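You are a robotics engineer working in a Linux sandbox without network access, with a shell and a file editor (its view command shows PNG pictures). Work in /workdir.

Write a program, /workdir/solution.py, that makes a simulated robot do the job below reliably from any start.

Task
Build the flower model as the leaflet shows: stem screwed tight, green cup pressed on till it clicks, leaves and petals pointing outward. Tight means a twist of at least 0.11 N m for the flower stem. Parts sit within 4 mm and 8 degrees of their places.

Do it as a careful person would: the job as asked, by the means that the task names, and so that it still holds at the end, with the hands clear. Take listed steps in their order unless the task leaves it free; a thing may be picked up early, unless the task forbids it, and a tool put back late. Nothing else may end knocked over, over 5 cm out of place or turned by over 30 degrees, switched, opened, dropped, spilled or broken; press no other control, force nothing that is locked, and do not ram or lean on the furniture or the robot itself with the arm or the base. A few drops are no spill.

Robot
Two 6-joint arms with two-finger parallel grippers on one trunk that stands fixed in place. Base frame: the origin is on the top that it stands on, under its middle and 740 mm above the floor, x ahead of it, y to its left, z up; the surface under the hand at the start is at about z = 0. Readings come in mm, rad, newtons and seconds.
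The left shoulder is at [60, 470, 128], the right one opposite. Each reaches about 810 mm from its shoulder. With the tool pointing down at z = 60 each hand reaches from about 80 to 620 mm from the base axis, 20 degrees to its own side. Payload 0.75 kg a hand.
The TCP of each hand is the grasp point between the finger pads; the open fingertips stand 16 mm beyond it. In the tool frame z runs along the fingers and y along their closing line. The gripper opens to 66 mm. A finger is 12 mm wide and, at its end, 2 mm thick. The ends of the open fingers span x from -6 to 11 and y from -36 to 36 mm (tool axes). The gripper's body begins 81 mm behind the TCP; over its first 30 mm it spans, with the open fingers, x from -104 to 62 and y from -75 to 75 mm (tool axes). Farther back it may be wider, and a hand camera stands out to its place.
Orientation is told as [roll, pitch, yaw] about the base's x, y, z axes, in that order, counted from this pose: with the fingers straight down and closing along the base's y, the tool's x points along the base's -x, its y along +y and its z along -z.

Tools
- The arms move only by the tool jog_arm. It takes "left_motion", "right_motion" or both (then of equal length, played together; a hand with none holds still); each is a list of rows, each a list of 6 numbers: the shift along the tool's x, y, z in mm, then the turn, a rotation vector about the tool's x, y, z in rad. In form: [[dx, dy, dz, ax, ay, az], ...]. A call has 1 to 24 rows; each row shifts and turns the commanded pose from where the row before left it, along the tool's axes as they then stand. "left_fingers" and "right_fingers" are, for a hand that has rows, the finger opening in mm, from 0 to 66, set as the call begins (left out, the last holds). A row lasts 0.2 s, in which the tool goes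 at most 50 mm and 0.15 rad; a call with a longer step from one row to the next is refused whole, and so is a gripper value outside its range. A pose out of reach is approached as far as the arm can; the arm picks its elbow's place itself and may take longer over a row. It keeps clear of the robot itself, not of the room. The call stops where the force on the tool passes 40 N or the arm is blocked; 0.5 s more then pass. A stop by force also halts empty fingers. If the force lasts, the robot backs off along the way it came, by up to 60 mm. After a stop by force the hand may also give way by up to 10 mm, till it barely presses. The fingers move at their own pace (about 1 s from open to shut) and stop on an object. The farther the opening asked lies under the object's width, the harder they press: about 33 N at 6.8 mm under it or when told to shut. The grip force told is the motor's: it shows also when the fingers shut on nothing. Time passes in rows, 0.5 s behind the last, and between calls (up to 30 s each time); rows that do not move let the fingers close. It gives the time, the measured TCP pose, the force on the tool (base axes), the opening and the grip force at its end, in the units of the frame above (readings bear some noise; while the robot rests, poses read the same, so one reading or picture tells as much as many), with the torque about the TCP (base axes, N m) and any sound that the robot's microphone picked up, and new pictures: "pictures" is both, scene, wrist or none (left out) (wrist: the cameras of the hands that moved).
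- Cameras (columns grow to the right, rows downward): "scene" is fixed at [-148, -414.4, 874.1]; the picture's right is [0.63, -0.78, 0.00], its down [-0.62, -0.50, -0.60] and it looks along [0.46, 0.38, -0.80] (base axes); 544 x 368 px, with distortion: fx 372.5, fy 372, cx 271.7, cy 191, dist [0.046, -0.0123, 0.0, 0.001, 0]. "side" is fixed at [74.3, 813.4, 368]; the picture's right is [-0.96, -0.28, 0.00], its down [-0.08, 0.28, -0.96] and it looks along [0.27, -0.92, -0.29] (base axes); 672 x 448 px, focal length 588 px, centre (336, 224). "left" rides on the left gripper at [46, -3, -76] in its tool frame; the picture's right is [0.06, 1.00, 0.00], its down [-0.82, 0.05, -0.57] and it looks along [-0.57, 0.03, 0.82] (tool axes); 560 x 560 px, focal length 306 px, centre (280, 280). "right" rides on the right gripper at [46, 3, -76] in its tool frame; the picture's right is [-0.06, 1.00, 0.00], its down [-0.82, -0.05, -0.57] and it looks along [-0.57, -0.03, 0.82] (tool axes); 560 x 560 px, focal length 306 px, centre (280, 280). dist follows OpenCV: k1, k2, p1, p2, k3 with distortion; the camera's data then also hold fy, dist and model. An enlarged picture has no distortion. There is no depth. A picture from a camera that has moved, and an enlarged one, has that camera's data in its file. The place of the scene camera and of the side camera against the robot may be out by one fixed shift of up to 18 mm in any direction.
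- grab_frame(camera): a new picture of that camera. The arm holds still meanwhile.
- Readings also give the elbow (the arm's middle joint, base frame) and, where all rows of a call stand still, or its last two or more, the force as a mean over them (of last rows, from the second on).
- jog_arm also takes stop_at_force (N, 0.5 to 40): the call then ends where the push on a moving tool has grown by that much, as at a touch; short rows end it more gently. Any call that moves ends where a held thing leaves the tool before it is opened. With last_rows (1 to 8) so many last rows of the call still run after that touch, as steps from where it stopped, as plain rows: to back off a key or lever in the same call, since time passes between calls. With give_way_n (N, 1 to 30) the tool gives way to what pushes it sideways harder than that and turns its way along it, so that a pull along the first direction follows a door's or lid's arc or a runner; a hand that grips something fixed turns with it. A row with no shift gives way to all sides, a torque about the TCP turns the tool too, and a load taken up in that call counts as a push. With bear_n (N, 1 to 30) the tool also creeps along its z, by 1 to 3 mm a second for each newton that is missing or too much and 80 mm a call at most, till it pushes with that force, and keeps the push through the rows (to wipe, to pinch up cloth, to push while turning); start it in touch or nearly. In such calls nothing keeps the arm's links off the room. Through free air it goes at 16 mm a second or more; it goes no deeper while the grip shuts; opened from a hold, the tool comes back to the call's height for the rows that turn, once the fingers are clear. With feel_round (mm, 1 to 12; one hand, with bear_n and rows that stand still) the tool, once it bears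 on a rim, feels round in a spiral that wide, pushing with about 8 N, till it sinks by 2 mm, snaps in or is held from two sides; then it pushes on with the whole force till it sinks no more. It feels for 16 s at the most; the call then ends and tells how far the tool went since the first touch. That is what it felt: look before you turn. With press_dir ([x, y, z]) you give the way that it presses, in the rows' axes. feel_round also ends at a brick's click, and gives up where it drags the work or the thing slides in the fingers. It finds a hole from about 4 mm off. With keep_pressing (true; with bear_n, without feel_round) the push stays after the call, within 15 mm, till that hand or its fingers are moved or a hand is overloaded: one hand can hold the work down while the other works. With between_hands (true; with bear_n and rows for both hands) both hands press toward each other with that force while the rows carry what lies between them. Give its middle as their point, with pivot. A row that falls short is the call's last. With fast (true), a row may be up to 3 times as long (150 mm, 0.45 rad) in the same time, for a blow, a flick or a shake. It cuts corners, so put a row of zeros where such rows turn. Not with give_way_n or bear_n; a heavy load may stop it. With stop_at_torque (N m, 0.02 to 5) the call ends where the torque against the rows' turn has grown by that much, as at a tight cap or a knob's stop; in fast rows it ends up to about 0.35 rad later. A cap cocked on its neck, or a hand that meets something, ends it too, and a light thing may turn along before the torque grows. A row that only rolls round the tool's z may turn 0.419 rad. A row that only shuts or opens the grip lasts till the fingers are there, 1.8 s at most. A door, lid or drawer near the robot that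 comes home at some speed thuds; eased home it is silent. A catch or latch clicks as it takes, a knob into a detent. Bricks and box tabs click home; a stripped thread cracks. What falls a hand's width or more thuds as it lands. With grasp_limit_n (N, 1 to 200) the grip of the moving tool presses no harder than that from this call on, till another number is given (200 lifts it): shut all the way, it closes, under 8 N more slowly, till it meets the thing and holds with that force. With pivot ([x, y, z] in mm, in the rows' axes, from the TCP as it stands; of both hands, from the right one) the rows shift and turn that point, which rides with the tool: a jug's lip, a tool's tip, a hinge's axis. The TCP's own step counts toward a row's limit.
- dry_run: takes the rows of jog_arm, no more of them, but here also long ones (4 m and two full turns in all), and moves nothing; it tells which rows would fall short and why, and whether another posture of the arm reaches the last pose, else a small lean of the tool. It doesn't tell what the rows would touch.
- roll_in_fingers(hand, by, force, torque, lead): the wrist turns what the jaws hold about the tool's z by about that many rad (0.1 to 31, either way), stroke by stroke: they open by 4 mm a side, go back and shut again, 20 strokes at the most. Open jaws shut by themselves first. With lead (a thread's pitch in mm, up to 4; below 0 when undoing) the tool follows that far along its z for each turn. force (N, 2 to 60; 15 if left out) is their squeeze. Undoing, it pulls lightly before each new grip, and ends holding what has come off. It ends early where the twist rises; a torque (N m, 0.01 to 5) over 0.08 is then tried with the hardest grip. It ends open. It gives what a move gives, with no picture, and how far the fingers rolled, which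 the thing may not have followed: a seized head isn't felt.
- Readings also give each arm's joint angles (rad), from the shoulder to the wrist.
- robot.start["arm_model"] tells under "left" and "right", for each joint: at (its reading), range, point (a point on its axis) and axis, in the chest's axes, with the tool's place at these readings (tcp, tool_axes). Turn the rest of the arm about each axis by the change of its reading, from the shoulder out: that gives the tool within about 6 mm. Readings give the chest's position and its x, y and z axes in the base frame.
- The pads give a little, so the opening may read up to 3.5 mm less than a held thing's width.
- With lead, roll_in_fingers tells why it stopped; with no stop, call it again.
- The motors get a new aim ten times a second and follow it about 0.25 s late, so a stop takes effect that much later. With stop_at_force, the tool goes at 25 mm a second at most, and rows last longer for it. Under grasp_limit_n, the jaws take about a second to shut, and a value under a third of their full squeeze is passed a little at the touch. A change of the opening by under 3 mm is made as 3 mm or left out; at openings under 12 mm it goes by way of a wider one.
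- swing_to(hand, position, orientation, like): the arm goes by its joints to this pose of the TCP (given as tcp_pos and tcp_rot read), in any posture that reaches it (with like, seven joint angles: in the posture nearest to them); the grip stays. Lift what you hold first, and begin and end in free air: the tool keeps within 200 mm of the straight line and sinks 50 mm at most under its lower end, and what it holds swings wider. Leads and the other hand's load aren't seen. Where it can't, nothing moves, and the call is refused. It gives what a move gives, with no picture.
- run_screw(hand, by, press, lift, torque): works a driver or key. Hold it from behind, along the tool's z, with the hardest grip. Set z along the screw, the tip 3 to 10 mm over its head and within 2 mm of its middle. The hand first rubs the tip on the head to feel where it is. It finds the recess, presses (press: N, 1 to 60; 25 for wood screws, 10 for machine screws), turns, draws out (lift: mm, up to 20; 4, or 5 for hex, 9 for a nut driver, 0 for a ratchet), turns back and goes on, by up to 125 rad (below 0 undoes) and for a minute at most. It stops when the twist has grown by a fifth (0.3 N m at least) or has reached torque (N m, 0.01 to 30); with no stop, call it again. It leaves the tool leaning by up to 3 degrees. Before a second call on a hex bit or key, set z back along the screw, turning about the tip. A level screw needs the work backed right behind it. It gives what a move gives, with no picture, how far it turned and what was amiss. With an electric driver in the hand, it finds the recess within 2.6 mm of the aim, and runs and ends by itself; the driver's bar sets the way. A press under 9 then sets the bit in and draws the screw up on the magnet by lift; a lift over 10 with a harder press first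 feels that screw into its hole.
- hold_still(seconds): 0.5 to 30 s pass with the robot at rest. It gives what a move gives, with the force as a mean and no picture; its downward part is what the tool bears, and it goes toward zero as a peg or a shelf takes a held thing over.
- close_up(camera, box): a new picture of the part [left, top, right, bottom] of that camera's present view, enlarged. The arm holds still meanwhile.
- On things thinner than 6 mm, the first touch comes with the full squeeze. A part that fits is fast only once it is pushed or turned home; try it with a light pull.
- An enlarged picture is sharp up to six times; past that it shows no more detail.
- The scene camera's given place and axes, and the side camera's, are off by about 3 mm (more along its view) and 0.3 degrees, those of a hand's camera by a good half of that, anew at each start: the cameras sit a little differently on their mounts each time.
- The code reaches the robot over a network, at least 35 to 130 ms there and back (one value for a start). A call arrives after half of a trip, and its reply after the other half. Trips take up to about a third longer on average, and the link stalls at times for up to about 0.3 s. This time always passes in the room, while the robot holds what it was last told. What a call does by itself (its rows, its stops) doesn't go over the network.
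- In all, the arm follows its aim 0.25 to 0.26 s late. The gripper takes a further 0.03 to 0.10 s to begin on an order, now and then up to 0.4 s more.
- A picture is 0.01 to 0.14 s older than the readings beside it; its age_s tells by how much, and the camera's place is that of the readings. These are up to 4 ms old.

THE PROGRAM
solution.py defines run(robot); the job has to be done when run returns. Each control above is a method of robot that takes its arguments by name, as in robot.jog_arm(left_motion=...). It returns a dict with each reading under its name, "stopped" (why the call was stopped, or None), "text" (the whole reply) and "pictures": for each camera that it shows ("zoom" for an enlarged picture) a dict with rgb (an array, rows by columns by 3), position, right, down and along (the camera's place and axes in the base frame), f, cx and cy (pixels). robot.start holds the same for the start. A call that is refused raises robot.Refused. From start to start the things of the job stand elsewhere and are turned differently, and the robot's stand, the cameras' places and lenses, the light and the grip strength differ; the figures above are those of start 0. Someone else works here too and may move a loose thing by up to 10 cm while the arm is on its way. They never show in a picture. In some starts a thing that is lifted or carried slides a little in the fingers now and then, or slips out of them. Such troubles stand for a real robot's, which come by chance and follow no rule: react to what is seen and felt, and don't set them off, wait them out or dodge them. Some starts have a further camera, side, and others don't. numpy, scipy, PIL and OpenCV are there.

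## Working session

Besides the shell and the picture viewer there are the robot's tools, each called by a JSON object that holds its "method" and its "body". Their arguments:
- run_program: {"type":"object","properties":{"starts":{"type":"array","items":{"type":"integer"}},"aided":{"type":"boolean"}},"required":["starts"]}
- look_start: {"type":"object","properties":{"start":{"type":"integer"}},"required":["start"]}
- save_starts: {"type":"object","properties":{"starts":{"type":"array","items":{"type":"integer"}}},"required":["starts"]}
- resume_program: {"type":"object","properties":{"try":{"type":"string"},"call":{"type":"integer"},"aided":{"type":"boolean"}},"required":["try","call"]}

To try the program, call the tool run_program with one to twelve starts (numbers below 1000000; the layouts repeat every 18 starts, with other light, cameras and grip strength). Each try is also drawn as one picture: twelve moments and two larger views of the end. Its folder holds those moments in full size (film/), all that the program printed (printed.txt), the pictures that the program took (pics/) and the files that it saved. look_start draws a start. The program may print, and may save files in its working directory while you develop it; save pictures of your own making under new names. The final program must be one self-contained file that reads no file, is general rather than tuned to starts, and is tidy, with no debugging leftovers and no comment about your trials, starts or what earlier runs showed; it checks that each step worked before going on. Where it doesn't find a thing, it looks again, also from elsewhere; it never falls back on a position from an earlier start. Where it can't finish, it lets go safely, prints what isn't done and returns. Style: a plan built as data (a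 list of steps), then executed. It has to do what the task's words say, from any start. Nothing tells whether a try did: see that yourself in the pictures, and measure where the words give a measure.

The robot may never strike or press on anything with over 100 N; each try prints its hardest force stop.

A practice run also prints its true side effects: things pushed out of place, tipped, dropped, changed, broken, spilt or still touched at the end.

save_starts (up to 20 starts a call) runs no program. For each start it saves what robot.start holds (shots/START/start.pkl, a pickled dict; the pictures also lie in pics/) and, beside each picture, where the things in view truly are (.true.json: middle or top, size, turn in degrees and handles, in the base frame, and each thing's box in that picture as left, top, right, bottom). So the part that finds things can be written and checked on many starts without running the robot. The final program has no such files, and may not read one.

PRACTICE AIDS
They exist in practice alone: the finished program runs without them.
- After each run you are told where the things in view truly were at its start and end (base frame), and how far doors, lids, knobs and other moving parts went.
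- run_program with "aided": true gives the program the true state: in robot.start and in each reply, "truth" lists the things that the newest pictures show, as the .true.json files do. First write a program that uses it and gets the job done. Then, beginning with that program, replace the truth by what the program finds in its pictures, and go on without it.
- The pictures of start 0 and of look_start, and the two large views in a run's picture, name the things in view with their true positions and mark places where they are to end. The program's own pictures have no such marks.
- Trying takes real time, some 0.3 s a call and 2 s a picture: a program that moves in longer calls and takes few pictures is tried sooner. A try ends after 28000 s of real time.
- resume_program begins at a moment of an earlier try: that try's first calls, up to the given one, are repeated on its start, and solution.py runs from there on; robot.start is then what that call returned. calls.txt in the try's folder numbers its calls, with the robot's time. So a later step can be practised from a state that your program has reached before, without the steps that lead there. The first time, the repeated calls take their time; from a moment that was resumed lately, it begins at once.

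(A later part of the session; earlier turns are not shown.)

View /workdir/v/end_a.png

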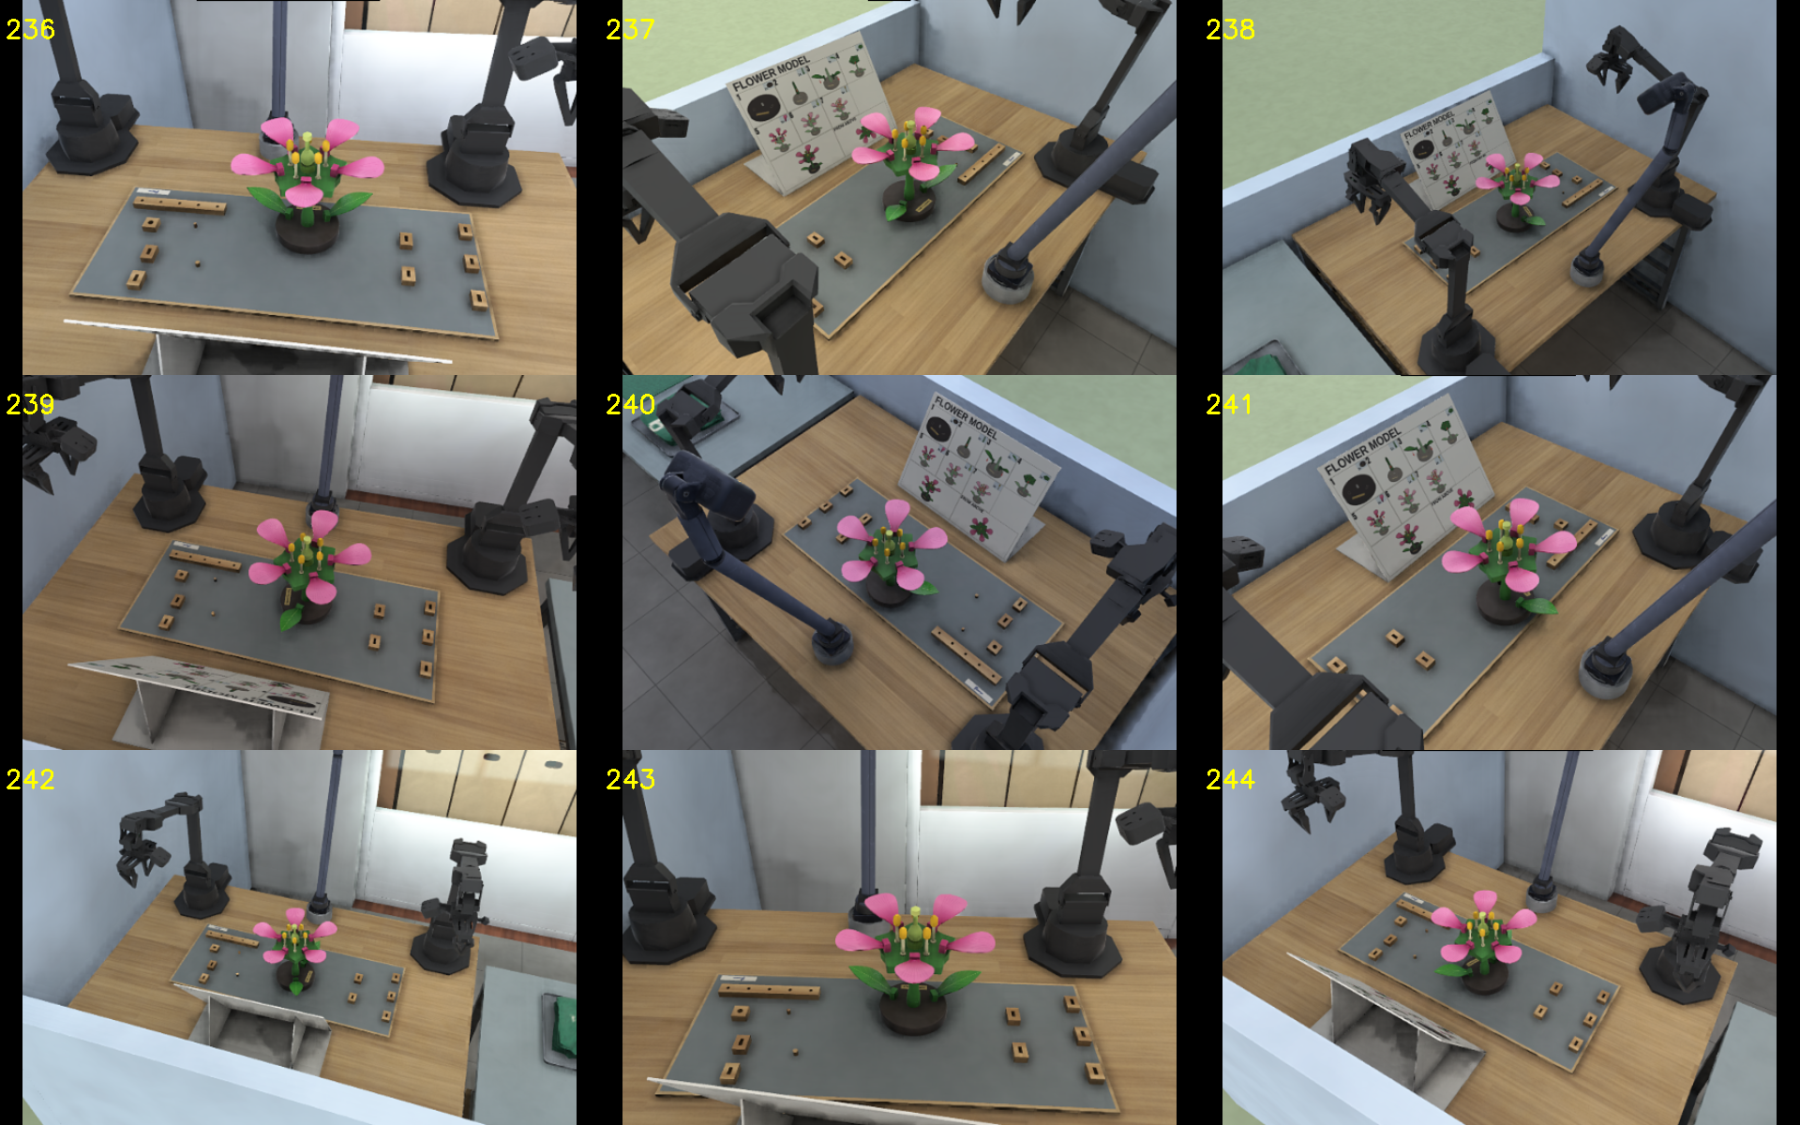

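View /workdir/v/end_b.png

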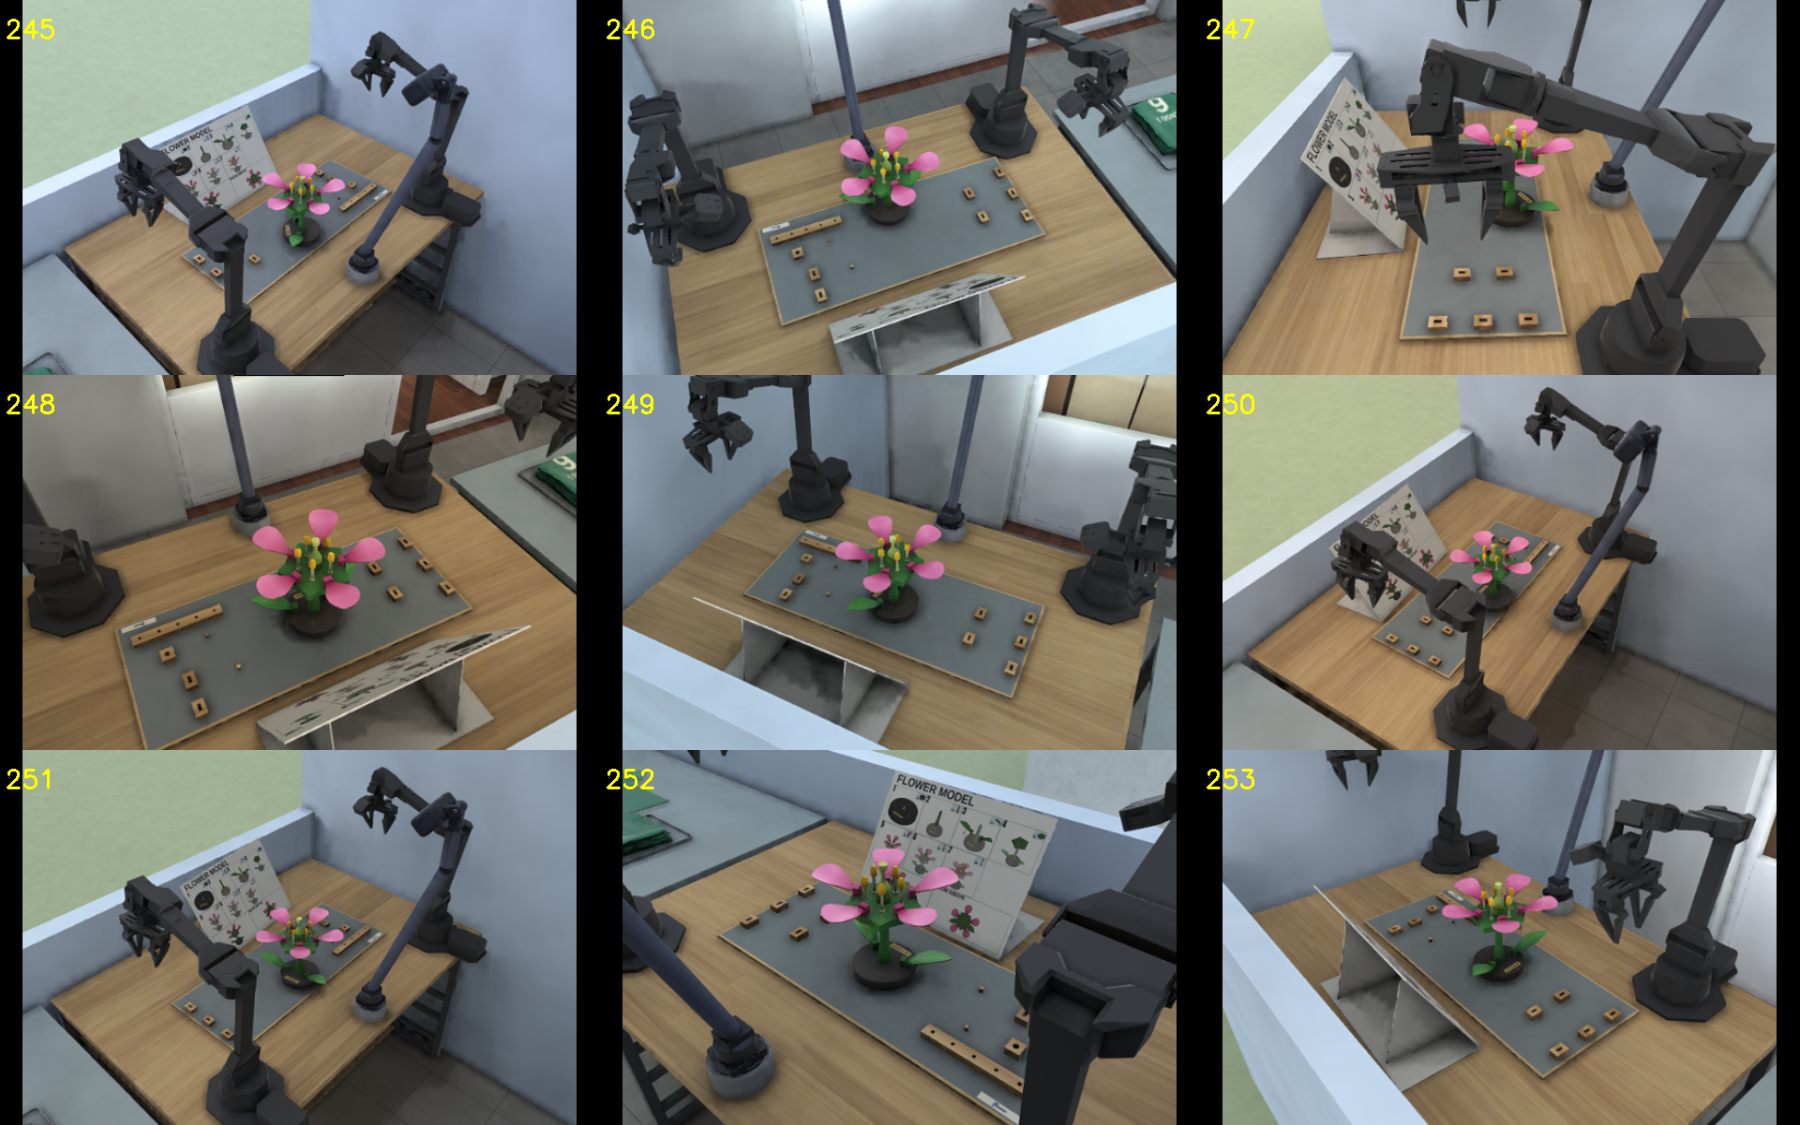

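```bash
cd /workdir && md5sum solution.py runs/103_start236/solution.py runs/104_start253/solution.py; grep -c "open(\|pickle\|truth\|# dev" solution.py; grep -n "#" solution.py | grep -iv "\-\-\-\-" | grep -i "start [0-9]\|run [0-9]\|trial\|earlier" ; grep -H -v "The flower is built" runs/10[34]_start2*/printed.txt | cut -c1-150
```

```text
c8dd439a58d86123a910fc73f5fd47df  solution.py
c8dd439a58d86123a910fc73f5fd47df  runs/103_start236/solution.py
c8dd439a58d86123a910fc73f5fd47df  runs/104_start253/solution.py
0
runs/103_start236/printed.txt:put in petal 4: the petal is not where it was
runs/103_start237/printed.txt:put in petal 4: the petal sits wrongly in the fingers
runs/103_start239/printed.txt:put in leaf 1: the leaf does not find its hole
runs/103_start239/printed.txt:put in leaf 1: the leaf sits wrongly in the fingers
runs/103_start241/printed.txt:put in the pistil: the right arm was stopped: stopped in row 9 (right hand): the held thing left the tool; the commanded
runs/104_start252/printed.txt:put in petal 3: the fingers do not get round the petal
grep: warning: stray \ before -
grep: warning: stray \ before -
grep: warning: stray \ before -
```

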